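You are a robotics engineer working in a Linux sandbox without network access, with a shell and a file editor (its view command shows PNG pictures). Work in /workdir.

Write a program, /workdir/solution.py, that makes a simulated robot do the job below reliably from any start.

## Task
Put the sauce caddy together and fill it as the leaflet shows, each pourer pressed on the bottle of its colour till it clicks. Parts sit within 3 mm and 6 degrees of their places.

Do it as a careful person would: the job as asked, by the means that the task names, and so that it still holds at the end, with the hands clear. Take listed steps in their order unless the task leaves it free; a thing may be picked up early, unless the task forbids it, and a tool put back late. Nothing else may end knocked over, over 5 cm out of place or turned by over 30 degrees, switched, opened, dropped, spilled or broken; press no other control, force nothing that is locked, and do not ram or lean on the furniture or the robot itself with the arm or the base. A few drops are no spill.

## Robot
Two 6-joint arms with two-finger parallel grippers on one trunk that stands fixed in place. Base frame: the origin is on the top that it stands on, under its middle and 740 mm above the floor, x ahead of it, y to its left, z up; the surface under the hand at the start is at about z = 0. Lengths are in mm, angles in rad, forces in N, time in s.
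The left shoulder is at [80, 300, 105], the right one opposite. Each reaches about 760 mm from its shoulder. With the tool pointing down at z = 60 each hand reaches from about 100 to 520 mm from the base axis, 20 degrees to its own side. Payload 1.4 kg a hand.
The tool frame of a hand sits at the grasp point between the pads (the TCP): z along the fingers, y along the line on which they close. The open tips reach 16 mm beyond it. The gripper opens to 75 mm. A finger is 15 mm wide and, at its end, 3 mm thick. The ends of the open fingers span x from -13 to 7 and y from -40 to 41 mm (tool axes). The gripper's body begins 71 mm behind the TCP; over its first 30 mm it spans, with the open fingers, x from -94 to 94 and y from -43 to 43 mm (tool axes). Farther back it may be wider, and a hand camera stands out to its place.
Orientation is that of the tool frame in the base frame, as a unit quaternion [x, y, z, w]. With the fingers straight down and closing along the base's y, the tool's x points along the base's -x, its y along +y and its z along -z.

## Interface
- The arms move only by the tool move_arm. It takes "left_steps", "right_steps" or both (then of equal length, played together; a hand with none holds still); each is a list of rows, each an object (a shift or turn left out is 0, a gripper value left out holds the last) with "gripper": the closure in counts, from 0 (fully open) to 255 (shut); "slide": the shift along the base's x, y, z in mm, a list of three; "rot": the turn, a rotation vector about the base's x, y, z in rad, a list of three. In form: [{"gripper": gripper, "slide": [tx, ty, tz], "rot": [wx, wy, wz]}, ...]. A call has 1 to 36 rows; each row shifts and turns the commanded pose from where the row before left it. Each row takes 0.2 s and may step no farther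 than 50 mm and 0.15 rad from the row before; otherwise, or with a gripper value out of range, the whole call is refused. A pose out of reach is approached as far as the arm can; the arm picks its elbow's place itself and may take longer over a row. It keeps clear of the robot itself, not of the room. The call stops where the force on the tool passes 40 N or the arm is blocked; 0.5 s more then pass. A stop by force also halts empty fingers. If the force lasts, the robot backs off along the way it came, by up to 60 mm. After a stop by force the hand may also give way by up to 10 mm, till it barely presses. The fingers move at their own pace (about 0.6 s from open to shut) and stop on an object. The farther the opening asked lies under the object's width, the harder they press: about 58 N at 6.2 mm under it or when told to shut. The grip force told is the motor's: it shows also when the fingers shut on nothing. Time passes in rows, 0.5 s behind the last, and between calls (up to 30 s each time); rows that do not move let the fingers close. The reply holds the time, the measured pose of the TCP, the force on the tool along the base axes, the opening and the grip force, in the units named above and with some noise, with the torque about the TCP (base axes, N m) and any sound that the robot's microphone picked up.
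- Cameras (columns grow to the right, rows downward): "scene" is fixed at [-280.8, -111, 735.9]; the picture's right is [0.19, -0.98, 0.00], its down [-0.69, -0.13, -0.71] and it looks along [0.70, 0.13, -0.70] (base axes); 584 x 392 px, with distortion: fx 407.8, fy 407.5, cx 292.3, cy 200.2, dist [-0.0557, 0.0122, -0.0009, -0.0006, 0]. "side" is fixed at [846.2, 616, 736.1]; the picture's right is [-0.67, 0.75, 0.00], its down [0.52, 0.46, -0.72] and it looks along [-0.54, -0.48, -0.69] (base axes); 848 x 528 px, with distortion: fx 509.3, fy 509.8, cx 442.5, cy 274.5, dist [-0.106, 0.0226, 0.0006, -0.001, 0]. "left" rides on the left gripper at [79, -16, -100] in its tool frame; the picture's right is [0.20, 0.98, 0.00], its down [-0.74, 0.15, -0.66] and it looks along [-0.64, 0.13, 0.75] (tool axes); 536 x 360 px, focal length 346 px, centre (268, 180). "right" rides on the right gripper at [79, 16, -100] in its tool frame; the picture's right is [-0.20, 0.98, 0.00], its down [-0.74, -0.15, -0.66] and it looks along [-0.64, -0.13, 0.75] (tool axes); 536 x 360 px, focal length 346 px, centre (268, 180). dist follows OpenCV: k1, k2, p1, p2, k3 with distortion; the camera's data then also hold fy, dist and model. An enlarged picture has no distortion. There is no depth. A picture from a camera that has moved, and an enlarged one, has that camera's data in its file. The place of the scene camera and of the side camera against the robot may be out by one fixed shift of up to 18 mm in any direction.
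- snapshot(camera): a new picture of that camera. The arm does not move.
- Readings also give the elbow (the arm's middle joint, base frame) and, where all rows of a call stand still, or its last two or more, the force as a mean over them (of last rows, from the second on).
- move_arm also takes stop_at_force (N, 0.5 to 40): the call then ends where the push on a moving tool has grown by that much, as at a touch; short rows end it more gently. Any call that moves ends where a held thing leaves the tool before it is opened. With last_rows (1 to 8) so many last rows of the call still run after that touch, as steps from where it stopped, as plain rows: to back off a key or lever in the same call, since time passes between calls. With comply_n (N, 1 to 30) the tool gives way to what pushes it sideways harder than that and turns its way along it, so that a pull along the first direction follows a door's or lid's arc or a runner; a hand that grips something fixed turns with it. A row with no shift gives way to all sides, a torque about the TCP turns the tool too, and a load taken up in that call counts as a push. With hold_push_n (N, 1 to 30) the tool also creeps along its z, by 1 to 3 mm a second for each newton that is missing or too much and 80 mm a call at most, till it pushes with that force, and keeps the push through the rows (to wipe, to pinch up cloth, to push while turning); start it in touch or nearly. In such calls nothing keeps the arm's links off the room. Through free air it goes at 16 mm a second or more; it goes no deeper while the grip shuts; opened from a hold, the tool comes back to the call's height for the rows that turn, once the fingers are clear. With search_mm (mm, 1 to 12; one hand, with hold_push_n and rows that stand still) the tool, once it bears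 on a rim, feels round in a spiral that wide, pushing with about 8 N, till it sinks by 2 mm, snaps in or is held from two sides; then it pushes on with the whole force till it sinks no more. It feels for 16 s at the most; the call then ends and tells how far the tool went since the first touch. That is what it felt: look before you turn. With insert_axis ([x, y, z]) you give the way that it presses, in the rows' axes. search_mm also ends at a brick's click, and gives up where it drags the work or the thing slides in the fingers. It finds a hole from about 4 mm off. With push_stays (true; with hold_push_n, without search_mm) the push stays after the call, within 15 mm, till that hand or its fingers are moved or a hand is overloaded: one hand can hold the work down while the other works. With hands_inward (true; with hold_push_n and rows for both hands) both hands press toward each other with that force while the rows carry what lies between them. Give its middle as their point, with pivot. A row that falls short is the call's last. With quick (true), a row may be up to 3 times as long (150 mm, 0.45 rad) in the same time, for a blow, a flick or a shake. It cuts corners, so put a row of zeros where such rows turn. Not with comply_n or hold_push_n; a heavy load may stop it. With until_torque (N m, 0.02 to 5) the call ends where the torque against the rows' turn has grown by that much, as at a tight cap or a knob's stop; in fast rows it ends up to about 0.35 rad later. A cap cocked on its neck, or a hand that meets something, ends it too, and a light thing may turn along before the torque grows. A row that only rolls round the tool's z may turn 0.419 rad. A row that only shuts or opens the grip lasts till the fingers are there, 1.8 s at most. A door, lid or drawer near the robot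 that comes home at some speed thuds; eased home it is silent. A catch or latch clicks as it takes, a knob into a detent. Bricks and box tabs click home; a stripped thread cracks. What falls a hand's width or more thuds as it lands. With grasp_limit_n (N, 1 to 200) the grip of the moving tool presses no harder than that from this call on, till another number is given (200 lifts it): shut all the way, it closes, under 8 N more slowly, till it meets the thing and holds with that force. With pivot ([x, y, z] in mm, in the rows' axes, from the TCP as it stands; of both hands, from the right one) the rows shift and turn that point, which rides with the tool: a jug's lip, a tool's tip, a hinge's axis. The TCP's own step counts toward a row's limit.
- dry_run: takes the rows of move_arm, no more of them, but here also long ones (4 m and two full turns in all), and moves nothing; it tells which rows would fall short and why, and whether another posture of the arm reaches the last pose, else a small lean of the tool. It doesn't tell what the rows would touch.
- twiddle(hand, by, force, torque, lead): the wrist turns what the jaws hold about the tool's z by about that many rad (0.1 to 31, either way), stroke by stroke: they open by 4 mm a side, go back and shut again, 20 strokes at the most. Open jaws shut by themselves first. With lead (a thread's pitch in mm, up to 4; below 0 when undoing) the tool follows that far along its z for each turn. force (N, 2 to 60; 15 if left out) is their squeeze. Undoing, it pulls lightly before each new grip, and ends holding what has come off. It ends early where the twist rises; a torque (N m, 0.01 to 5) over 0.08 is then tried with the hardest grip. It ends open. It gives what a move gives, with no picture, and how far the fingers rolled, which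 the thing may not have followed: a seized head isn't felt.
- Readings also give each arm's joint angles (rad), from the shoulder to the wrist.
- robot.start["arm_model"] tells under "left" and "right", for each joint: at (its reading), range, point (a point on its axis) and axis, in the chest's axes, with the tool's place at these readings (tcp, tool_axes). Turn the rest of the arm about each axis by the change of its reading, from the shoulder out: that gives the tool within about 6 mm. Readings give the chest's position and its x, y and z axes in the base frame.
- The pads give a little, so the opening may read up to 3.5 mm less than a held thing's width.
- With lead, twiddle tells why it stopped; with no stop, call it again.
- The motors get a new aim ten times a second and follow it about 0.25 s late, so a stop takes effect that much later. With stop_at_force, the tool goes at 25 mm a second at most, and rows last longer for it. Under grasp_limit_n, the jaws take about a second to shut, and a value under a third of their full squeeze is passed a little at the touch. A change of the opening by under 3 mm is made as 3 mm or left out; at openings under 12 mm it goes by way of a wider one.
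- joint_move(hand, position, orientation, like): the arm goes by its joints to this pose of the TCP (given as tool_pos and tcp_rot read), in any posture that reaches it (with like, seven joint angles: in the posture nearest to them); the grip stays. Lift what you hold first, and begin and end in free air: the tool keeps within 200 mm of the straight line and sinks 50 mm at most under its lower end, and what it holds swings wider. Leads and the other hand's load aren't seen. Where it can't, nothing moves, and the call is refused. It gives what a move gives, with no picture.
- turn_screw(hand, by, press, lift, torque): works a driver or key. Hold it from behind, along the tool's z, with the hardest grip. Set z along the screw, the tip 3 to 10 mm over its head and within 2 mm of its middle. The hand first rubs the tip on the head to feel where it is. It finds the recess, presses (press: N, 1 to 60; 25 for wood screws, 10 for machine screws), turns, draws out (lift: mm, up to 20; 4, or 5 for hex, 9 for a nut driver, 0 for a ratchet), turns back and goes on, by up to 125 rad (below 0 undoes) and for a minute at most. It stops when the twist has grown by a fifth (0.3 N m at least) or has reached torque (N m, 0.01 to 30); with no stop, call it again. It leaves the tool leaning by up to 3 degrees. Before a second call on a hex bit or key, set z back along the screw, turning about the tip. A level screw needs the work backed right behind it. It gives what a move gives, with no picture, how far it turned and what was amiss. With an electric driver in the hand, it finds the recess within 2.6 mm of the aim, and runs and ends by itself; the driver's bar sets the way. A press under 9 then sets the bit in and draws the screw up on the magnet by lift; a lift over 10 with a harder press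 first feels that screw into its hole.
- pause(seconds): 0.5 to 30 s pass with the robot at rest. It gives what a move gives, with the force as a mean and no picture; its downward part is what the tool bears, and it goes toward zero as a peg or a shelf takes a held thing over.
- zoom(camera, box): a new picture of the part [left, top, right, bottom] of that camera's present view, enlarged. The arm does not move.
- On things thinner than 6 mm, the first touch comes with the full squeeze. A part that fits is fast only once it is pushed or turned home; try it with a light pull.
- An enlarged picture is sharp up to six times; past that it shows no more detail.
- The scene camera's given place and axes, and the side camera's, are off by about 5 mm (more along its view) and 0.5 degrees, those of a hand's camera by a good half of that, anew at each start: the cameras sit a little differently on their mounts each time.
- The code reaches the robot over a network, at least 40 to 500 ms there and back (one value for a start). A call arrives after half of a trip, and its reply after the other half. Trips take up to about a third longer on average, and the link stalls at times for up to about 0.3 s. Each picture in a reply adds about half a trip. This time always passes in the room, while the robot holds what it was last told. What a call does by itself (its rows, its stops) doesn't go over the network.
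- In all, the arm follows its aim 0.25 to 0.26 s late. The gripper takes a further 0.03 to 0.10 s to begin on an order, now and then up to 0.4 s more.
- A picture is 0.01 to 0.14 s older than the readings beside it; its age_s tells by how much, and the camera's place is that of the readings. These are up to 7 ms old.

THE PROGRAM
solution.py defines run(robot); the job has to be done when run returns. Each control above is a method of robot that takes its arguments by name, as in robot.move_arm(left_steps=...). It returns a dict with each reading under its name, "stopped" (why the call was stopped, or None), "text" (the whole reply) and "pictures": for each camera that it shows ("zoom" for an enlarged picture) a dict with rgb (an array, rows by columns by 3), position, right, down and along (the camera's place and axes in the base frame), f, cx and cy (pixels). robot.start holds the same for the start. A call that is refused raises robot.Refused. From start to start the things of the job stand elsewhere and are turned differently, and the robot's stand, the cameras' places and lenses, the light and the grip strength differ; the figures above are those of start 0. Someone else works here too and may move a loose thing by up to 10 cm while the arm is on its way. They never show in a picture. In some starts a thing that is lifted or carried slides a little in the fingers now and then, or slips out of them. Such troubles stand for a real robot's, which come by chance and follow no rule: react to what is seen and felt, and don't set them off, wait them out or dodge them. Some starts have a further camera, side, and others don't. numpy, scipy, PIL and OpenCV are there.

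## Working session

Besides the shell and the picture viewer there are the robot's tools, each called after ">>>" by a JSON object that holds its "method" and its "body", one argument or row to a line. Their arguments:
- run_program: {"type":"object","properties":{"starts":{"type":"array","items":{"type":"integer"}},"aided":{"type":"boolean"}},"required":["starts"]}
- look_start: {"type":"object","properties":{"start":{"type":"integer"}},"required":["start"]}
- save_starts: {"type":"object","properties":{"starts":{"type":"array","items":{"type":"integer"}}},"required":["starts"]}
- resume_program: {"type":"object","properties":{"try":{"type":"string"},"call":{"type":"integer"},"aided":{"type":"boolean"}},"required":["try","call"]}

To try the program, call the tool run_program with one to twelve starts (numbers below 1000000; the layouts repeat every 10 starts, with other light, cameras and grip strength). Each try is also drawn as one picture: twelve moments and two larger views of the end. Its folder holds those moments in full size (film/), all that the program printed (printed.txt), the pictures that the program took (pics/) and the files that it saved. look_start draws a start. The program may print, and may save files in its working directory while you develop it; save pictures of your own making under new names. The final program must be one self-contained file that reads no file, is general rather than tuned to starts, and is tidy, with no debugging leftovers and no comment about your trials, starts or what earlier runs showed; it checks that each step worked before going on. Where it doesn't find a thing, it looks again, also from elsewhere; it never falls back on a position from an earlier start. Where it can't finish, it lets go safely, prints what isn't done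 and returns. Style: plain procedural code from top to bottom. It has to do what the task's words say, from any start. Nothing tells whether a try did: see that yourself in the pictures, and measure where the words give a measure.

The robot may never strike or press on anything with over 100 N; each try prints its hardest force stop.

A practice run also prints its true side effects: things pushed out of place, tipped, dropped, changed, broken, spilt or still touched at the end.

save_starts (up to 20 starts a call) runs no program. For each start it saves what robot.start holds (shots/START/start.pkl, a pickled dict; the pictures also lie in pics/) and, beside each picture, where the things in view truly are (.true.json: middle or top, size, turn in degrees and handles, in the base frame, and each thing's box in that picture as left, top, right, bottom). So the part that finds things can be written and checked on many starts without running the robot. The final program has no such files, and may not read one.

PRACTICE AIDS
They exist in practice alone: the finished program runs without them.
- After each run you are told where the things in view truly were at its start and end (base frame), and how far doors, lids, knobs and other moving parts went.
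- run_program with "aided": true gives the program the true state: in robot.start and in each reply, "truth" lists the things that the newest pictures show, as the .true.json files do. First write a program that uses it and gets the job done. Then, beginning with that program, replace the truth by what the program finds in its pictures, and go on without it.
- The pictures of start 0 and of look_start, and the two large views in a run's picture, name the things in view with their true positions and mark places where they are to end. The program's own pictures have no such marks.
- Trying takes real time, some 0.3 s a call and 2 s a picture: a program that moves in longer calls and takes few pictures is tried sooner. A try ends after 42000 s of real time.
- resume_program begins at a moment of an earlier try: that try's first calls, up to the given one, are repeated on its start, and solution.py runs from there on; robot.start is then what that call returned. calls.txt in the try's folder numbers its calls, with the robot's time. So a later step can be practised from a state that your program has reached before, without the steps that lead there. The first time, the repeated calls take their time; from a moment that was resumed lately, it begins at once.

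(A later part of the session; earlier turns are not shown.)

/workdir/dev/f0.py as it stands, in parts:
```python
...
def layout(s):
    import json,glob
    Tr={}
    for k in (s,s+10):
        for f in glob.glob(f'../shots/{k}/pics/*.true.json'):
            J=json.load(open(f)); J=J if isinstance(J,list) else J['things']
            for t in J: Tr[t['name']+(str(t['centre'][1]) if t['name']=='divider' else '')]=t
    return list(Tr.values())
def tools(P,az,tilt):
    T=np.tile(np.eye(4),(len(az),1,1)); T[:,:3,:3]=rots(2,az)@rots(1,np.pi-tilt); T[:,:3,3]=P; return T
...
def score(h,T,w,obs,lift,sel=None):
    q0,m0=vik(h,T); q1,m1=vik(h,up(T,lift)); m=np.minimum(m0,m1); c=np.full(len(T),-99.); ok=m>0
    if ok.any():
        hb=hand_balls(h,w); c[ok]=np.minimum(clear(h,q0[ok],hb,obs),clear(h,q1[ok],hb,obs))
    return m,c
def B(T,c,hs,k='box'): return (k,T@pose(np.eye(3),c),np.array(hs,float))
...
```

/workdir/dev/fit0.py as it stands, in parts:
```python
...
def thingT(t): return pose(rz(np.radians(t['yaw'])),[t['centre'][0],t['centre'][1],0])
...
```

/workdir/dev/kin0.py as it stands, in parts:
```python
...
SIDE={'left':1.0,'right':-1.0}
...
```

View /workdir/m.png

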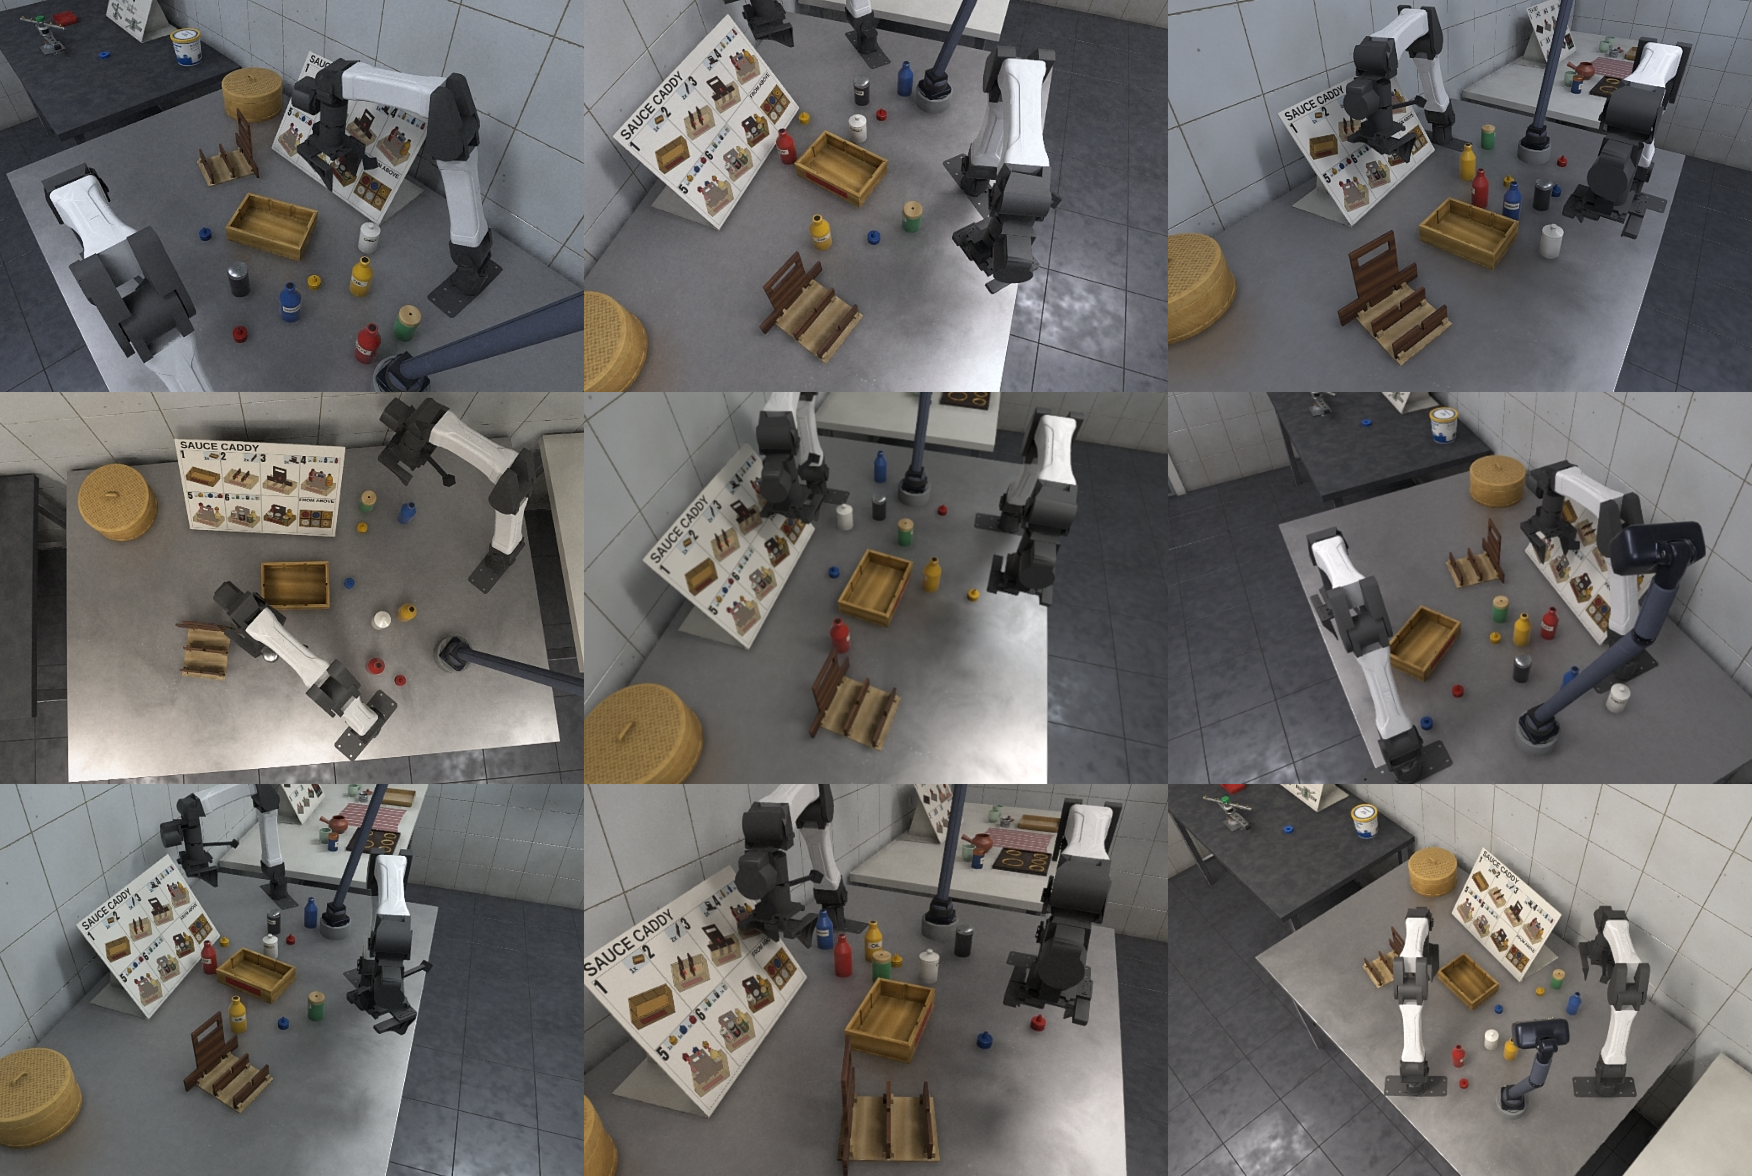

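```bash
cd /workdir/dev; cat > f3.py <<'EOF'
from f0 import *
for s in (1,3,5,7):
    Tr=layout(s); N={t['name']:t for t in Tr}; TH=thingT(N['divider holder'])
    hold=[B(TH,[0,0,2.5],[60,75,2.5])]+[B(TH,[x,y,11],[6,9,6]) for x in(-50,50) for y in(-60,0,60)]
    for y in (-60,0):
      for h in SIDE:
        for x,z in ((40,38),(50,42),(56,45)):
            tl=np.radians(np.arange(40,64,3)); T=TH@tools([x,y,z],tl*0+np.pi,tl)
            m,c=score(h,T,24,hold,15)
            if m.max()>0: print(s,y,h,x,z,'margin',m.round().astype(int),'clear',c.round().astype(int).clip(-9))
EOF
python3 f3.py; cat > t9.py <<'EOF'
from f0 import *
import json
from collections import defaultdict
S=defaultdict(list)
def projd(c,P):
    d=np.array(P,float)-c['position']; z=d@c['along']; x,y=(d@c['right'])/z,(d@c['down'])/z; k=1
    if 'dist' in c: r2=x*x+y*y; k=1+c['dist'][0]*r2+c['dist'][1]*r2*r2
    return np.array([c['cx']+c['f']*x*k, c['cy']+c['f']*y*k])
ims=[]
for s in [0,1,2,3,4,5,16,7,8,9]:
    Tr,out=pickle.load(open(f'../runs/005_start{s}/z.pkl','rb')); row={}
    for cam,n,p in out:
        if n not in row or cam=='scene': row[n]=p['rgb']
    if s in (1,2,16,7): ims.append(np.hstack([cv2.resize(row[n][:,:,::-1],(200,134),interpolation=cv2.INTER_AREA) if n in row else np.zeros((134,200,3),'u1') for n in ('chilli pot','pepper shaker','toothpick pot','oil bottle','yellow pourer','divider holder')]))
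cv2.imwrite('../m.png',np.vstack(ims))
EOF
python3 t9.py
```

```text
1 0 right 40 38 margin [-50 -39 -29 -18  -8   2  12  22] clear [-9 -9 -9 -9 -9 10  3 -4]
1 0 right 50 42 margin [-44 -33 -22 -12  -2   9  18  28] clear [-9 -9 -9 -9 -9 12  7  0]
1 0 right 56 45 margin [-40 -29 -19  -8   2  12  22  32] clear [-9 -9 -9 -9 14 15 10  3]
3 -60 left 40 38 margin [-16  -4   9  21  32  44  54  65] clear [-9 -9 12 13 13 10  3 -4]
3 -60 left 50 42 margin [-8  5 17 29 41 52 63 71] clear [-9 10 11 11 12 12  7  0]
3 -60 left 56 45 margin [-3  9 22 34 46 57 68 73] clear [-9 13 13 14 14 15 10  3]
3 0 left 40 38 margin [-24 -11   1  13  24  35  46  56] clear [-9 -9 12 13 13 10  3 -4]
3 0 left 50 42 margin [-16  -3   9  21  32  44  55  65] clear [-9 -9 11 11 12 12  7  0]
3 0 left 56 45 margin [-11   1  14  26  37  49  59  70] clear [-9 13 13 14 14 15 10  3]
5 -60 left 40 38 margin [39 49 57 56 54 52 51 49] clear [11 11 12 13 13 10  3 -4]
5 -60 left 50 42 margin [44 52 57 56 54 52 50 48] clear [10 10 11 11 12 12  7  0]
5 -60 left 56 45 margin [47 52 57 56 53 51 50 48] clear [13 13 13 14 14 15 10  3]
5 -60 right 50 42 margin [-70 -58 -46 -35 -24 -13  -3   7] clear [-9 -9 -9 -9 -9 -9 -9  0]
5 -60 right 56 45 margin [-65 -54 -42 -30 -19  -8   2  12] clear [-9 -9 -9 -9 -9 -9 10  3]
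5 0 left 40 38 margin [-3  7 16 25 35 44 47 45] clear [-9 11 12 13 13 10  3 -4]
5 0 left 50 42 margin [ 2 11 21 30 39 48 47 45] clear [10 10 11 11 12 12  7  0]
5 0 left 56 45 margin [ 4 14 23 32 42 48 46 44] clear [13 13 13 14 14 15 10  3]
5 0 right 40 38 margin [-60 -48 -36 -24 -13  -2   9  19] clear [-9 -9 -9 -9 -9 -9  3 -4]
5 0 right 50 42 margin [-52 -40 -28 -16  -5   7  17  27] clear [-9 -9 -9 -9 -9 12  7  0]
5 0 right 56 45 margin [-47 -35 -23 -11   0  11  22  32] clear [-9 -9 -9 -9 14 15 10  3]
7 -60 left 40 38 margin [-30 -18  -6   6  17  28  39  49] clear [-9 -9 -9 13 13 10  3 -4]
7 -60 left 50 42 margin [-22 -10   2  14  25  37  47  58] clear [-9 -9 11 11 12 12  7  0]
7 -60 left 56 45 margin [-17  -5   7  19  30  41  52  63] clear [-9 -9 13 14 14 15 10  3]
7 0 left 40 38 margin [-47 -35 -23 -12  -1  10  21  31] clear [-9 -9 -9 -9 -9 10  3 -4]
7 0 left 50 42 margin [-39 -27 -15  -4   7  18  29  39] clear [-9 -9 -9 -9 12 12  7  0]
7 0 left 56 45 margin [-35 -23 -11   1  12  23  34  44] clear [-9 -9 -9 14 14 15 10  3]
```

View /workdir/m.png

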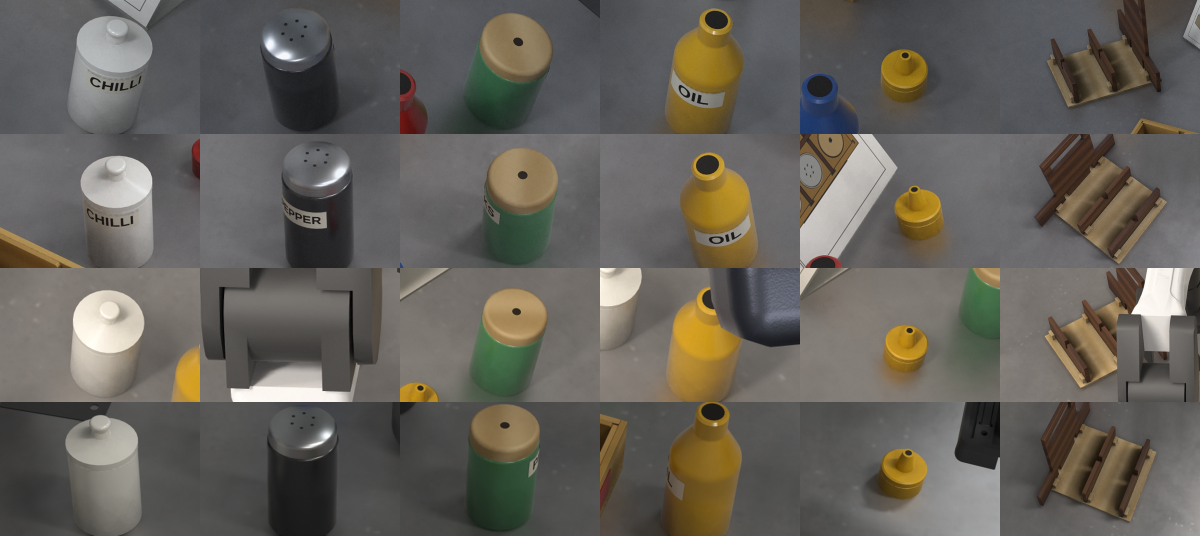

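```bash
cd /workdir/dev; cat > t9.py <<'EOF'
from f0 import *
from collections import defaultdict
np.set_printoptions(precision=2,suppress=True,linewidth=170)
S=defaultdict(list)
def lab(rgb):
    l=np.log(cv2.GaussianBlur(rgb.astype('f4'),(0,0),1)+4); return np.dstack([l[...,0]-l[...,1],l[...,2]-l[...,1],l.max(2)])
for s in [0,1,2,3,4,5,16,7,8,9]:
    Tr,out=pickle.load(open(f'../runs/005_start{s}/z.pkl','rb')); st=pickle.load(open(f'../shots/{s}/start.pkl','rb'))
    cast={c:np.median(lab(p['rgb']).reshape(-1,3),0) for c,p in st['pictures'].items()}
    if s<3: print(s,cast)
    for cam,n,p in out:
        L=lab(p['rgb'])-cast[cam]; H,W=L.shape[:2]; C=L[H//4:-H//4,W//2-H//4:W//2+H//4].reshape(-1,3); bg=np.median(np.vstack([L[:,:40],L[:,-40:]]).reshape(-1,3),0)
        sat=np.hypot(C[:,0],C[:,1])
        m=sat>.25
        if 'chilli' in n: m=C[:,2]>np.percentile(C[:,2],50)
        if 'pepper' in n: m=C[:,2]<np.percentile(C[:,2],25)
        if 'tooth' in n: S['lid'].append(np.r_[np.median(C[m&(C[:,0]>0)],0),bg[2]]); m&=C[:,0]<0
        if 'holder' in n: m&=C[:,0]<.25
        if 'handle' in n: m&=C[:,0]>.25
        if m.mean()>.1: S[n].append(np.r_[np.median(C[m],0),bg[2]])
for n,v in S.items():
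    v=np.array(v); v=v[np.isfinite(v).all(1)]; v[:,3]=v[:,2]-v[:,3]; print('%-15s'%n,len(v),np.percentile(v,10,0),np.median(v,0),np.percentile(v,90,0))
Tr,out=pickle.load(open(f'../runs/005_start4/z.pkl','rb')); print({k:v for k,v in out[0][2].items() if k!='rgb'}); print({k:v for k,v in st['pictures']['left'].items() if k!='rgb'})
EOF
python3 t9.py 2>&1 | grep -v -i warn
```

```text
  return _methods._mean(a, axis=axis, dtype=dtype,
  ret = um.true_divide(
0 {'scene': array([-0.09,  0.09,  4.61], dtype=float32), 'right': array([-0.02,  0.02,  4.6 ], dtype=float32), 'left': array([-0.03,  0.02,  4.66], dtype=float32), 'side': array([-0.02,  0.04,  4.7 ], dtype=float32)}
1 {'scene': array([-0.03,  0.05,  4.56], dtype=float32), 'right': array([-0.  ,  0.01,  4.57], dtype=float32), 'left': array([-0.03,  0.04,  4.51], dtype=float32), 'side': array([-0.03,  0.02,  4.71], dtype=float32)}
2 {'scene': array([0.01, 0.02, 4.75], dtype=float32), 'right': array([ 0.05, -0.02,  4.66], dtype=float32), 'left': array([ 0.03, -0.  ,  4.77], dtype=float32), 'side': array([0.02, 0.02, 4.79], dtype=float32)}
caddy           20 [ 0.23 -0.6  -0.06 -0.  ] [ 0.25 -0.58  0.17  0.26] [ 0.26 -0.55  0.27  0.37]
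soy bottle      20 [ 0.87 -0.09 -0.12 -0.06] [ 0.95 -0.07  0.04  0.14] [ 1.02 -0.06  0.22  0.23]
vinegar bottle  20 [-0.35  0.42 -0.3  -0.13] [-0.33  0.45 -0.12  0.03] [-0.28  0.47  0.06  0.19]
oil bottle      20 [ 0.24 -1.15  0.06  0.3 ] [ 0.25 -1.05  0.27  0.41] [ 0.27 -0.94  0.47  0.59]
chilli pot      20 [ 0.   -0.05  0.12  0.04] [ 0.01 -0.04  0.52  0.56] [ 0.02 -0.03  0.67  0.74]
pepper shaker   20 [ 0.   -0.   -1.28 -1.08] [ 0.01  0.01 -1.01 -0.9 ] [ 0.02  0.02 -0.69 -0.67]
lid             18 [ 0.15 -0.37  0.01  0.19] [ 0.17 -0.34  0.28  0.39] [ 0.19 -0.32  0.46  0.52]
toothpick pot   20 [-0.47 -0.36 -0.44 -0.26] [-0.44 -0.34 -0.27 -0.13] [-0.39 -0.3  -0.08 -0.05]
red pourer      18 [ 0.97 -0.11 -0.23 -0.13] [ 1.07 -0.09 -0.05  0.07] [ 1.15 -0.07  0.14  0.2 ]
yellow pourer   19 [ 0.26 -1.33 -0.12  0.08] [ 0.27 -1.2   0.25  0.29] [ 0.28 -1.08  0.38  0.48]
divider holder  20 [ 0.16 -0.33  0.02 -0.01] [ 0.16 -0.31  0.13  0.13] [ 0.17 -0.3   0.2   0.19]
leaflet         16 [ 0.12 -0.27 -0.   -0.01] [ 0.14 -0.24  0.17  0.15] [ 0.22 -0.23  0.27  0.35]
leaf-1-1        17 [ 0.13 -0.24  0.13  0.13] [ 0.14 -0.24  0.26  0.3 ] [ 0.15 -0.23  0.32  0.43]
leaf-11         19 [ 0.22 -0.47 -0.21 -0.32] [ 0.23 -0.45  0.03 -0.19] [ 0.24 -0.42  0.08 -0.07]
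leaf1-1         20 [ 0.23 -0.44 -0.23 -0.21] [ 0.24 -0.4  -0.11 -0.08] [ 0.25 -0.38 -0.    0.1 ]
leaf11          10 [ 0.12 -0.24 -0.01 -0.04] [ 0.25 -0.23  0.17  0.19] [ 0.28 -0.11  0.3   0.54]
blue pourer     17 [-0.46  0.46 -0.32 -0.16] [-0.43  0.5  -0.15 -0.09] [-0.35  0.51 -0.06  0.09]
{'position': array([747.8, 360.6, 910.1]), 'right': array([-0.72,  0.69,  0.  ]), 'down': array([ 0.58,  0.61, -0.53]), 'along': array([-0.37, -0.39, -0.85]), 'f': 2272.5, 'cx': 453.9, 'cy': 221.6, 'age_s': 0.093}
{'position': array([319.8, 281.5, 225.6]), 'right': array([-0.21,  0.98, -0.  ]), 'down': array([0.74, 0.16, 0.66]), 'along': array([ 0.65,  0.13, -0.75]), 'f': 345.5, 'cx': 268.0, 'cy': 180.0, 'age_s': 0.049}
```

```bash
mkdir -p /workdir/src; cd /workdir/src; cat > a_head.py <<'EOF'
"""Put the sauce caddy together and fill it as its leaflet shows.

Lengths are in mm, angles in rad, poses are 4x4 matrices. One Kalman filter holds
where the things are and how the arms and cameras err; it is fed by fitting the
outlines of the things to the pictures. Every grasp and path is planned against it.
"""
import cv2
import numpy as np
from scipy.sparse.csgraph import dijkstra
from scipy.spatial.distance import cdist
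from scipy.spatial.transform import Rotation

# ------------------------------------------------------------------ geometry

X, Y, Z = 0, 1, 2


def rot(axis, angle):
    """Poses that turn by the given angles about a coordinate axis."""
    T = np.zeros(np.shape(angle) + (4, 4))
    i, j = (axis + 1) % 3, (axis + 2) % 3
    T[..., axis, axis] = T[..., 3, 3] = 1
    T[..., i, i] = T[..., j, j] = np.cos(angle)
    T[..., j, i] = np.sin(angle)
    T[..., i, j] = -T[..., j, i]
    return T


def shift(x, y, z):
    """Poses that shift by the given lengths."""
    T = np.zeros(np.broadcast(x, y, z).shape + (4, 4)) + np.eye(4)
    T[..., 0, 3], T[..., 1, 3], T[..., 2, 3] = x, y, z
    return T


def inv(T):
    return np.linalg.inv(T)


def length(v):
    return np.sqrt((v * v).sum(-1))


def apply(T, points):
    return points @ np.swapaxes(T[..., :3, :3], -1, -2) + T[..., None, :3, 3]


def from_step(step):
    """The pose for a step: three shifts and a rotation vector."""
    T = shift(step[..., 0], step[..., 1], step[..., 2])
    T[..., :3, :3] = Rotation.from_rotvec(step[..., 3:]).as_matrix()
    return T


def to_step(T):
    return np.concatenate([T[..., :3, 3], Rotation.from_matrix(T[..., :3, :3]).as_rotvec()], -1)


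def between(A, B):
    """The step from pose A to pose B along and about the outer axes."""
    step = to_step(B @ inv(A))
    step[..., :3] = B[..., :3, 3] - A[..., :3, 3]
    return step


def glide(A, B, count):
    """Poses on the straight way from A to B, both included."""
    steps = np.linspace(0, 1, count)[:, None] * between(A, B)
    poses = from_step(steps) @ A
    poses[:, :3, 3] = A[:3, 3] + steps[:, :3]
    return poses


def heading(T):
    return np.arctan2(T[..., 1, 0] - T[..., 0, 1], T[..., 0, 0] + T[..., 1, 1])


def lean(T):
    return np.arccos(np.clip(T[..., 2, 2], -1, 1))


def upright(T, z=0.0):
    return shift(T[0, 3], T[1, 3], z) @ rot(Z, heading(T))


def pointing(azimuth, tilt):
    """A tool with a level closing line, its fingers tilted from straight down towards the azimuth."""
    return rot(Z, azimuth) @ rot(Y, np.pi - tilt)


def grid(*ranges):
    return np.stack(np.meshgrid(*ranges, indexing="ij"), -1).reshape(-1, len(ranges)).astype(float)


def sigmas(mm, degrees):
    return np.r_[np.broadcast_to(mm, 3), np.radians(np.broadcast_to(degrees, 3))]


def box(low, high, frame=np.eye(4)):
    """A solid is (pose, half sizes, whether it is round)."""
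    low, high = np.array(low, float), np.array(high, float)
    return frame @ shift(*(low + high) / 2), abs(high - low) / 2, False


def cylinder(radius, bottom, top, frame=np.eye(4)):
    return frame @ shift(0, 0, (bottom + top) / 2), np.array([radius, radius, (top - bottom) / 2]), True


def distance(points, solid):
    frame, half, is_round = solid
    p = (points - frame[:3, 3]) @ frame[:3, :3]
    d = np.stack([length(p[:, :2]), abs(p[:, 2])], 1) - half[1:] if is_round else abs(p) - half
    return length(np.maximum(d, 0)) + np.minimum(d.max(1), 0)


def shadowed(points, eye, solid):
    """Which points the solid hides from the eye."""
    frame, half, is_round = solid
    half = half - 0.3
    p = (points - frame[:3, 3]) @ frame[:3, :3]
    ray = (eye - points) @ frame[:3, :3] + 1e-9
    enter, leave = (-np.sign(ray) * half - p) / ray, (np.sign(ray) * half - p) / ray
    if is_round:
        square = length(ray[:, :2]) ** 2
        middle = -(p * ray)[:, :2].sum(1) / square
        chord = np.sqrt(np.maximum(middle ** 2 - (length(p[:, :2]) ** 2 - half[0] ** 2) / square, 0))
        enter[:, 0], leave[:, 0] = middle - chord, middle + chord
    return np.minimum(leave.min(1), 1) > np.maximum(enter.max(1), 0)


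EOF
cat > b_things.py <<'EOF'
# ------------------------------------------------------------------ the things

# Hues as (log red/green, log blue/green) against the grey of the table.
HUES = {"red": (1.0, -0.08), "blue": (-0.38, 0.47), "yellow": (0.26, -1.12), "green": (-0.44, -0.34),
        "bamboo": (0.25, -0.58), "pine": (0.165, -0.32), "walnut": (0.36, -0.2)}


def along(lines, spacing):
    """Points along straight lines, and the direction of the line at each."""
    points, directions = [], []
    for a, b in np.array(lines, float):
        count = max(1, int(length(b - a) / spacing))
        points.append(a + (np.arange(count)[:, None] + 0.5) / count * (b - a))
        directions.append(np.tile((b - a) / length(b - a), (count, 1)))
    return np.vstack(points), np.vstack(directions)


def prism(corners, front, back):
    """The edges of a polygon in x and z, drawn out along y."""
    lines = []
    for (x0, z0), (x1, z1) in zip(corners, corners[1:] + corners[:1]):
        lines += [((x0, y, z0), (x1, y, z1)) for y in (front, back)] + [((x0, front, z0), (x0, back, z0))]
    return lines


def rectangle(half, bottom, top):
    return [(-half, bottom), (half, bottom), (half, top), (-half, top)]


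def mirrored(corners):
    return corners + [(-x, z) for x, z in reversed(corners)]


def angular_model(colour, lines, solids, skin, grasps, grip, turns):
    return dict(colour=colour, edges=along(lines, 3), solids=solids, skin=skin, grasps=np.array(grasps),
                grip=grip, turns=rot(Z, np.arange(turns) * 2 * np.pi / turns))


def round_model(colour, profile, rims, tiers, grasp_height, grip):
    """A thing that is round about z: its profile (radius, z), and which corners of that show as rims."""
    profile = np.array(profile, float)
    angle = np.arange(8) * np.pi / 4
    skin = [np.c_[r * np.cos(angle), r * np.sin(angle), np.full(8, z)]
            for r, bottom, top in tiers for z in np.linspace(bottom, top, int((top - bottom) / 20) + 2)]
    grasps = shift(0, 0, grasp_height) @ pointing(0, np.radians(np.arange(-40, 61, 10)))
    return dict(colour=colour, profile=profile, rims=profile[rims], solids=[cylinder(*t) for t in tiers],
                skin=np.vstack(skin), grasps=grasps, grip=grip, turns=rot(Z, np.arange(36) * np.pi / 18))


def board_grasps(places):
    return [shift(x, 0, z) @ pointing(0, np.radians(tilt)) for x, z in places for tilt in range(-30, 56, 5)]


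def caddy_model():
    lines = prism(rectangle(93.5, 0, 46), -64.25, 64.25)
    solids, grasps = [box((-93.5, -64.25, 0), (93.5, 64.25, 6))], []
    for s in (-1, 1):
        lines += [((a, 56.1 * s, 45.8), (b, 56.1 * s, 45.8)) for a, b in ((-84, -35), (-24, 24), (35, 84))]
        lines += [((85.4 * s, a, 45.8), (85.4 * s, b, 45.8)) for a, b in ((-55, -5), (5, 55))]
        solids += [box((-93.5, 56.1 * s, 0), (93.5, 64.25 * s, 46)), box((85.4 * s, -64.25, 0), (93.5 * s, 64.25, 46))]
        for wall in (shift(0, 60.2 * s, 38), shift(89.5 * s, 0, 38) @ rot(Z, np.pi / 2)):
            grasps += [wall @ pointing(way, np.radians(tilt)) for way in (0, np.pi) for tilt in range(-30, 41, 10)]
    skin = grid(np.linspace(-93.5, 93.5, 11), np.linspace(-64.25, 64.25, 8), (0, 23, 46))
    skin = skin[(abs(skin[:, :2]) > (93, 64)).any(1)]
    return angular_model("bamboo", lines, solids, skin, grasps, 8, 1)


def holder_model():
    lines, solids, grasps = prism(rectangle(60, 0, 5), -75, 75), [box((-60, -75, 0), (60, 75, 5))], []
    for s, y in grid((-1, 1), (-60, 0, 60)):
        for side in (-1, 1):
            lines += prism([(44 * s, 5), (56 * s, 5), (56 * s, 17), (44 * s, 17)], y + 3.7 * side, y + 9 * side)
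            solids.append(box((44 * s, y + 3.7 * side, 5), (56 * s, y + 9 * side, 17)))
        grasps += [shift(56 * s, y, 24) @ pointing((s > 0) * np.pi, np.radians(tilt)) for tilt in range(20, 51, 5)]
    return angular_model("pine", lines, solids, grid(np.linspace(-60, 60, 7), np.linspace(-75, 75, 9), [5]), grasps, 18, 1)


def divider_model():
    lines = prism(mirrored([(59, 0), (59, 40), (4, 40), (4, 20)]), -3, 3)
    solids = [box((-59, -3, 0), (59, 3, 20)), box((-59, -3, 0), (-4, 3, 40)), box((4, -3, 0), (59, 3, 40))]
    skin = grid(np.linspace(-59, 59, 9), (-3, 3), (0, 20, 40))
    return angular_model("walnut", lines, solids, skin, board_grasps([(-42, 35), (-22, 33), (20, 33)]), 6, 2)


def handle_model():
    outline = [(25.5, 0), (25.5, 20), (33.5, 20), (33.5, 0), (88, 0), (88, 40), (45, 40), (45, 150)]
    lines = prism(mirrored(outline), -3, 3) + prism(rectangle(33, 110, 136), -3, 3)
    solids = [box((-25.5, -3, 0), (25.5, 3, 20)), box((-88, -3, 20), (88, 3, 40)), box((-45, -3, 20), (45, 3, 110)),
              box((-45, -3, 136), (45, 3, 150))]
    for s in (-1, 1):
        solids += [box((33.5 * s, -3, 0), (88 * s, 3, 40)), box((33 * s, -3, 100), (45 * s, 3, 150))]
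    skin = np.vstack([grid(np.linspace(-88, 88, 11), (-3, 3), (0, 20, 40)),
                      grid(np.linspace(-45, 45, 6), (-3, 3), (60, 80, 100, 150)), grid((-45, 45), (-3, 3), [125])])
    return angular_model("walnut", lines, solids, skin, board_grasps([(-33, 65), (-33, 95), (0, 143)]), 6, 2)


def leaflet_model():
    """The leaflet leans back from its front edge, with the wall right behind it."""
    face = shift(0, -96, 0) @ rot(X, -np.pi / 6)
    solids = [box((-215, -4, 0), (215, 60, 310), face), box((-215, -70, 0), (215, 96, 30)),
              box((-3000, 96, 0), (3000, 200, 900))]
    skin = apply(face, grid(np.linspace(-210, 210, 11), [0], np.linspace(0, 306, 9)))
    return angular_model("white", apply(face, np.array(prism(rectangle(210, 0, 306), 0, 1))), solids, skin, [], 0, 1)


SAUCES = ("red", "blue", "yellow")
BOARDS = ["first divider", "second divider", "handle board"]
BOTTLES = [colour + " bottle" for colour in SAUCES]
POURERS = [colour + " pourer" for colour in SAUCES]
POTS = ["chilli pot", "pepper shaker", "toothpick pot"]
MODELS = {
    "leaflet": leaflet_model(), "caddy": caddy_model(), "holder": holder_model(),
    "first divider": divider_model(), "second divider": divider_model(), "handle board": handle_model(),
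    "chilli pot": round_model(
        "white", [(21, 0), (22, 1.5), (22.2, 58), (22.5, 58.1), (22.5, 62.5), (5, 69), (6.4, 71), (6.4, 77), (5, 78)],
        [1, 4, 7], [(22, 0, 62.5), (13, 62, 66), (6, 66, 78)], 60, 44),
    "pepper shaker": round_model(
        "black", [(21, 0), (22, 1.5), (22, 65), (21.3, 66), (21.3, 73), (18, 76), (10, 78)],
        [1, 3], [(22, 0, 65), (21, 65, 73), (17, 73, 77)], 60, 44),
    "toothpick pot": round_model(
        "green", [(21, 0), (21.8, 1.5), (21.8, 60), (21.5, 60.1), (21.5, 68), (19.5, 70), (2.8, 70)],
        [1, 2, 6], [(21.7, 0, 68), (20, 68, 70)], 60, 44),
}
for sauce in SAUCES:
    MODELS[sauce + " bottle"] = round_model(
        sauce, [(21, 0), (21.8, 1.5), (21.8, 68), (10.1, 91), (10.1, 102), (9.7, 103), (8.1, 103)],
        [1, 6], [(21.8, 0, 68), (18, 68, 75), (14, 75, 83), (10, 83, 103)], 101, 20)
    MODELS[sauce + " pourer"] = round_model(
        sauce, [(14.5, 0), (14.5, 15.5), (13, 17), (5.6, 17), (3.4, 30), (2, 30)],
        [0, 5], [(14.5, 0, 16.5), (4, 16, 30)], 19, 29)

# Where the boards stand in their holder, and where the leaflet puts each part: (on what, pose).
# The caddy's label is on its -y side.
IN_HOLDER = dict(zip(BOARDS, shift(0, (-60, 0, 60), 5)))
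SLOTS = shift((-29.5, 29.5), 0, 6) @ rot(Z, np.pi / 2)
PLACES = {"first divider": ("caddy", SLOTS[0]), "second divider": ("caddy", SLOTS[1]),
          "handle board": ("caddy", shift(0, 0, 6))}
PLACES.update({name: ("caddy", shift(x, 29.5, 6)) for name, x in zip(BOTTLES, (-59, 0, 59))})
PLACES.update({name: (bottle, shift(0, 0, 92)) for name, bottle in zip(POURERS, BOTTLES)})
PLACES.update({name: ("caddy", shift(x, -29.5, 6)) for name, x in zip(POTS, (-59, 0, 59))})


def outline(name, eye):
    """Points on the lines that a thing shows to an eye in its own frame, and their directions."""
    model = MODELS[name]
    if "edges" in model:
        return model["edges"]
    lines = []
    for (r0, z0), (r1, z1) in zip(model["profile"], model["profile"][1:]):
        graze = (r0 + (r1 - r0) * (eye[2] - z0) / max(z1 - z0, 1e-6)) / length(eye[:2])
        if z1 - z0 > 4 and abs(graze) < 1:
            for a in np.arctan2(eye[1], eye[0]) + np.arccos(graze) * np.array([-1, 1]):
                lines.append([(r * np.cos(a), r * np.sin(a), z) for r, z in ((r0, z0), (r1, z1))])
    for r, z in model["rims"]:
        angle = np.linspace(0, 2 * np.pi, int(2.5 * r) + 12)
        rim = np.c_[r * np.cos(angle), r * np.sin(angle), np.full(len(angle), z)]
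        lines += list(zip(rim, rim[1:]))
    return along(lines, 2)


EOF
cat > c_arms.py <<'EOF'
# ------------------------------------------------------------------ the arms

SIDE = {"left": 1.0, "right": -1.0}
OTHER = {"left": "right", "right": "left"}
LOWEST = np.array([-2.583, -1.536, 0.035, -1.536, 0.035, -2.059])
HIGHEST = np.array([3.019, 2.059, 3.054, 1.536, 3.107, 2.059])
UPPER_ARM, FOREARM, WRIST, TOOL = shift(0, 0, 264), shift(-60, 0, 245), shift(0, 0, 74.1), shift(44.2, 0, 166.1)
PARKED = {"left": np.array([-0.4, -0.5, 1.3, 1.0, 1.57, 0]), "right": np.array([0.15, -0.5, 1.2, 1.1, 1.57, 0])}

# Balls (x, y, z, radius) that cover the upper arm, the forearm and the wrist.
LINK_BALLS = [np.array([[0, 0, z, 44] for z in (60, 110, 160, 210, 264)], float),
              np.array([[-45, 0, 20, 46], [-60, 0, 245, 46]] + [[-60, 0, z, 40] for z in (65, 110, 155, 200)], float),
              np.array([[0, 0, 37, 38], [0, 0, 74, 38], [-32, 0, 74, 36], [-62, 0, 74, 38]], float)]
STAND = [cylinder(50, 0, 90), cylinder(24, 0, 620, shift(0, 0, 64) @ rot(Y, -0.303)), cylinder(75, 640, 780, shift(-150, 0, 0))]
for side in SIDE.values():
    STAND += [box((22, 300 * side - 102, 0), (98, 300 * side + 102, 20)), cylinder(50, 0, 140, shift(65, 300 * side, 0))]


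def hand_balls(hand, opening):
    """Balls that cover the fingers, the gripper's body and its camera, in the tool frame."""
    balls = []
    for z in (14, 8, 1, -7, -16, -26, -37, -49, -61):
        r = np.interp(-z, (-16, 0, 20, 40, 60), (1.6, 3, 5.5, 9, 13))
        heel = np.interp(-z, (-16, 0, 20, 40, 55, 62), (-6, -20, -37, -57, -80, -97)) + r
        for x in np.linspace(7 - r, heel, int((7 - r - heel) / max(9, 1.6 * r)) + 2):
            balls += [[x, s * (opening / 2 + r), z, r] for s in (-1, 1)]
    balls += [[x, y, -83, 13] for x in (-84, -64, -44, -24, -6) for y in (-33, -11, 11, 33)]
    balls += [[-44, 0, -108, 31], [-44, 0, -132, 31], [-80, 0, -102, 16], [86, -18 * SIDE[hand], -108, 19]]
    return np.array(balls + [[x, -0.2 * SIDE[hand] * x, -108, 8] for x in (-5, 10, 25, 40, 55, 68)])


def link_poses(hand, q):
    """Upper arm, forearm, wrist and tool at the joint angles q."""
    s = SIDE[hand]
    upper = shift(60, 300 * s, 105) @ rot(Z, -s * q[..., 0]) @ shift(20, 0, 0) @ rot(Y, q[..., 1])
    fore = upper @ UPPER_ARM @ rot(Y, q[..., 2])
    wrist = fore @ FOREARM @ rot(Y, q[..., 3])
    return upper, fore, wrist, wrist @ WRIST @ rot(X, -s * (q[..., 4] - np.pi / 2)) @ rot(Z, -s * q[..., 5]) @ TOOL


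def tool_at(hand, q):
    return link_poses(hand, q)[3]


def angles_for(hand, T):
    """The joint angles that put the tool at T, and the mm of reach left over."""
    s, upper, fore = SIDE[hand], UPPER_ARM[2, 3], length(FOREARM[:3, 3])
    centre = (T @ inv(TOOL))[..., :3, 3] - (60, 300 * s, 105)
    bearing = np.arctan2(centre[..., 1], centre[..., 0])
    M = rot(Z, -bearing) @ T
    pitch = np.arctan2(M[..., 0, 2], M[..., 2, 2]) % (2 * np.pi)
    out = length(centre[..., :2]) - 20 - WRIST[2, 3] * np.sin(pitch)
    up = centre[..., 2] - WRIST[2, 3] * np.cos(pitch)
    bend = np.arccos(np.clip((out ** 2 + up ** 2 - upper ** 2 - fore ** 2) / (2 * upper * fore), -1, 1))
    shoulder = np.arctan2(out, up) - np.arctan2(fore * np.sin(bend), upper + fore * np.cos(bend))
    elbow = bend + np.arctan2(-FOREARM[0, 3], FOREARM[2, 3])
    q = [-s * bearing, shoulder, elbow, pitch - shoulder - elbow,
         np.pi / 2 + s * np.arcsin(np.clip(M[..., 1, 2], -1, 1)), -s * np.arctan2(M[..., 1, 0], M[..., 1, 1])]
    return np.stack(q, -1), upper + fore - np.hypot(out, up)


def joint_loads(hand, q, push=0.0):
    """The torques (N m) that the arm's weight and an upward push on the tool put on the joints."""
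    upper, fore, wrist, tool = link_poses(hand, q)
    centre = (wrist @ WRIST)[:3, 3]
    joints = [(upper[:3, 1], upper[:3, 3]), (fore[:3, 1], fore[:3, 3]), (wrist[:3, 1], wrist[:3, 3]),
              (-SIDE[hand] * wrist[:3, 0], centre), (-SIDE[hand] * tool[:3, 2], centre)]
    places = np.array([upper @ (0, 0, 132, 1), fore @ (-54, 0, 121, 1), wrist @ (0, 0, 64, 1),
                       tool @ (-44, 0, -100, 1), tool[:, 3]])[:, :3]
    weights = np.array([14.4, 9.6, 8.5, 6.9, -push]) / 1000
    loads = [0.0]
    for j, (axis, point) in enumerate(joints):
        lever = weights[min(j, 3):] @ (places[min(j, 3):] - point)
        loads.append(axis[1] * lever[0] - axis[0] * lever[1])
    return np.array(loads)


EOF
cat > d_belief.py <<'EOF'
# ------------------------------------------------------------------ what is believed

rig = {}      # the robot, its last reply, its cameras' data and the pictures worth keeping
arms = {}     # for each hand: its posture as read, its commanded pose, its opening and what it holds
belief = {}   # the filter's state: a pose or six joint values under each key
rests_on = {}  # for each thing that is found: the thing or hand that carries it, or None for the table

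# How far each error of an arm may go, in degrees for each joint: a fixed offset, a sag for each N m,
# a backlash, and what is left, which changes as the arm moves.
JOINT_ERRORS = {"offset": 2.5, "sag": (0, 0.15, 0.35, 0.5, 1, 1), "backlash": 0.15, "slack": 0.08}
KEYS = ["stand", "scene", "side"] + list(MODELS) + [(h, e) for h in SIDE for e in ("mount", "eye", *JOINT_ERRORS)]
SPAN = {key: slice(6 * i, 6 * i + 6) for i, key in enumerate(KEYS)}
covariance = np.zeros((6 * len(KEYS), 6 * len(KEYS)))
chance = np.random.default_rng(0)


def believe(key, value, sigma):
    """Begin anew with one part of the state."""
    belief[key] = value
    covariance[SPAN[key], :] = covariance[:, SPAN[key]] = 0
    doubt(key, sigma)


def doubt(key, sigma):
    covariance[SPAN[key], SPAN[key]] += np.diag(np.square(sigma))


def doubt_the_rig(share):
    """Make the arms and cameras that share as uncertain as they are before any picture."""
    believe("stand", belief.get("stand", np.eye(4)), share * sigmas(5, 1))
    for camera in ("scene", "side"):
        believe(camera, belief.get(camera, np.eye(4)), share * sigmas(10, 0.5))
    for hand in SIDE:
        believe((hand, "mount"), belief.get((hand, "mount"), np.eye(4)), share * sigmas(0.7, 0.2))
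        believe((hand, "eye"), belief.get((hand, "eye"), np.eye(4)), share * sigmas(2.5, 0.35))
        for error, size in JOINT_ERRORS.items():
            believe((hand, error), belief.get((hand, error), np.zeros(6)), share * np.radians(size) * np.ones(6))


def put(name, carrier, pose, sigma):
    rests_on[name] = carrier
    believe(name, pose, sigma)


def nudged(value, step):
    return value + step if value.ndim == 1 else value @ from_step(step)


def base_of(hand):
    foot = shift(60, 300 * SIDE[hand], 0)
    return belief["stand"] @ foot @ belief[hand, "mount"] @ inv(foot)


def posture_of(hand, q, swing, push=0.0):
    """Joint readings, with the load on each joint and the side of its backlash that it lies on."""
    loads = joint_loads(hand, q, push)
    return dict(q=q, loads=loads, sides=np.r_[swing, np.tanh(loads[1:] / 0.05)])


def true_angles(hand, posture):
    return (posture["q"] + belief[hand, "offset"] + belief[hand, "slack"]
            + belief[hand, "sag"] * posture["loads"] + belief[hand, "backlash"] * posture["sides"])


def reading_for(hand, angles, push=0.0):
    """What the joints read when they truly stand at these angles."""
    return 2 * angles - true_angles(hand, posture_of(hand, angles, 0, push))


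def pose_of(name, postures=None):
    """Where a thing, a hand or (None) the table truly is."""
    if name is None:
        return np.eye(4)
    if name in SIDE:
        return base_of(name) @ tool_at(name, true_angles(name, (postures or arms)[name]))
    return pose_of(rests_on[name], postures) @ belief[name]


def keys_of(name):
    """The parts of the state that the pose of a thing, a hand or the table depends on."""
    if name in SIDE:
        return ["stand"] + [(name, error) for error in ("mount", *JOINT_ERRORS)]
    return [name] + keys_of(rests_on[name]) if name else []


def camera_pose(picture):
    camera = picture["camera"]
    seat = pose_of(camera, picture["arms"]) @ rig["eyes"][camera] if camera in SIDE else rig["eyes"][camera]
    return seat @ belief[(camera, "eye") if camera in SIDE else camera]


def seen_from(picture, name):
    return inv(camera_pose(picture)) @ pose_of(name, picture["arms"])


def sensitivity(picture, name):
    """How the pose of a thing against a camera changes with the state."""
    camera = picture["camera"]
    keys = keys_of(name) + (keys_of(camera) + [(camera, "eye")] if camera in SIDE else [camera])
    slope, back = np.zeros((6, len(covariance))), inv(seen_from(picture, name))
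    for key in dict.fromkeys(keys):
        value, poses = belief[key], []
        for step in 1e-5 * np.eye(6):
            belief[key] = nudged(value, step)
            poses.append(seen_from(picture, name))
        belief[key] = value
        slope[:, SPAN[key]] = to_step(back @ np.array(poses)).T / 1e-5
    return slope


def age_slack(hand, q):
    """Forget the leftover error of an arm, the more the farther it has moved since it was last seen."""
    keep, key = np.exp(-length(q - arms[hand]["seen at"]) / 0.4), (hand, "slack")
    arms[hand]["seen at"] = q
    belief[key] = keep * belief[key]
    covariance[SPAN[key], :] *= keep
    covariance[:, SPAN[key]] *= keep
    doubt(key, np.full(6, np.radians(JOINT_ERRORS["slack"]) * np.sqrt(1 - keep ** 2)))


def absorb(slope, miss, weight):
    """One Kalman update; the weight is the inverse covariance of the miss."""
    gain = covariance @ slope.T @ weight
    step = gain @ miss
    covariance[:] -= gain @ slope @ covariance
    covariance[:] = (covariance + covariance.T) / 2
    for key in belief:
        belief[key] = nudged(belief[key], step[SPAN[key]])


def carried_by(name):
    """The things that a thing or hand carries, also by way of others."""
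    return [other for other in rests_on if name in keys_of(rests_on[other]) or (name, "mount") in keys_of(other)]


def solids_of(names, postures=None):
    solids = []
    for name in names:
        pose = pose_of(name, postures)
        solids += [(pose @ frame, half, is_round) for frame, half, is_round in MODELS[name]["solids"]]
    return solids


def arm_balls(hand, angles, tool_balls):
    """The centres and radii of the balls that cover an arm at these true angles."""
    sets = LINK_BALLS + [tool_balls]
    centres = [apply(base_of(hand) @ pose, balls[:, :3]) for pose, balls in zip(link_poses(hand, angles), sets)]
    return np.concatenate(centres, -2), np.concatenate([balls[:, 3] for balls in sets])


EOF
```

```text
(no output)
```

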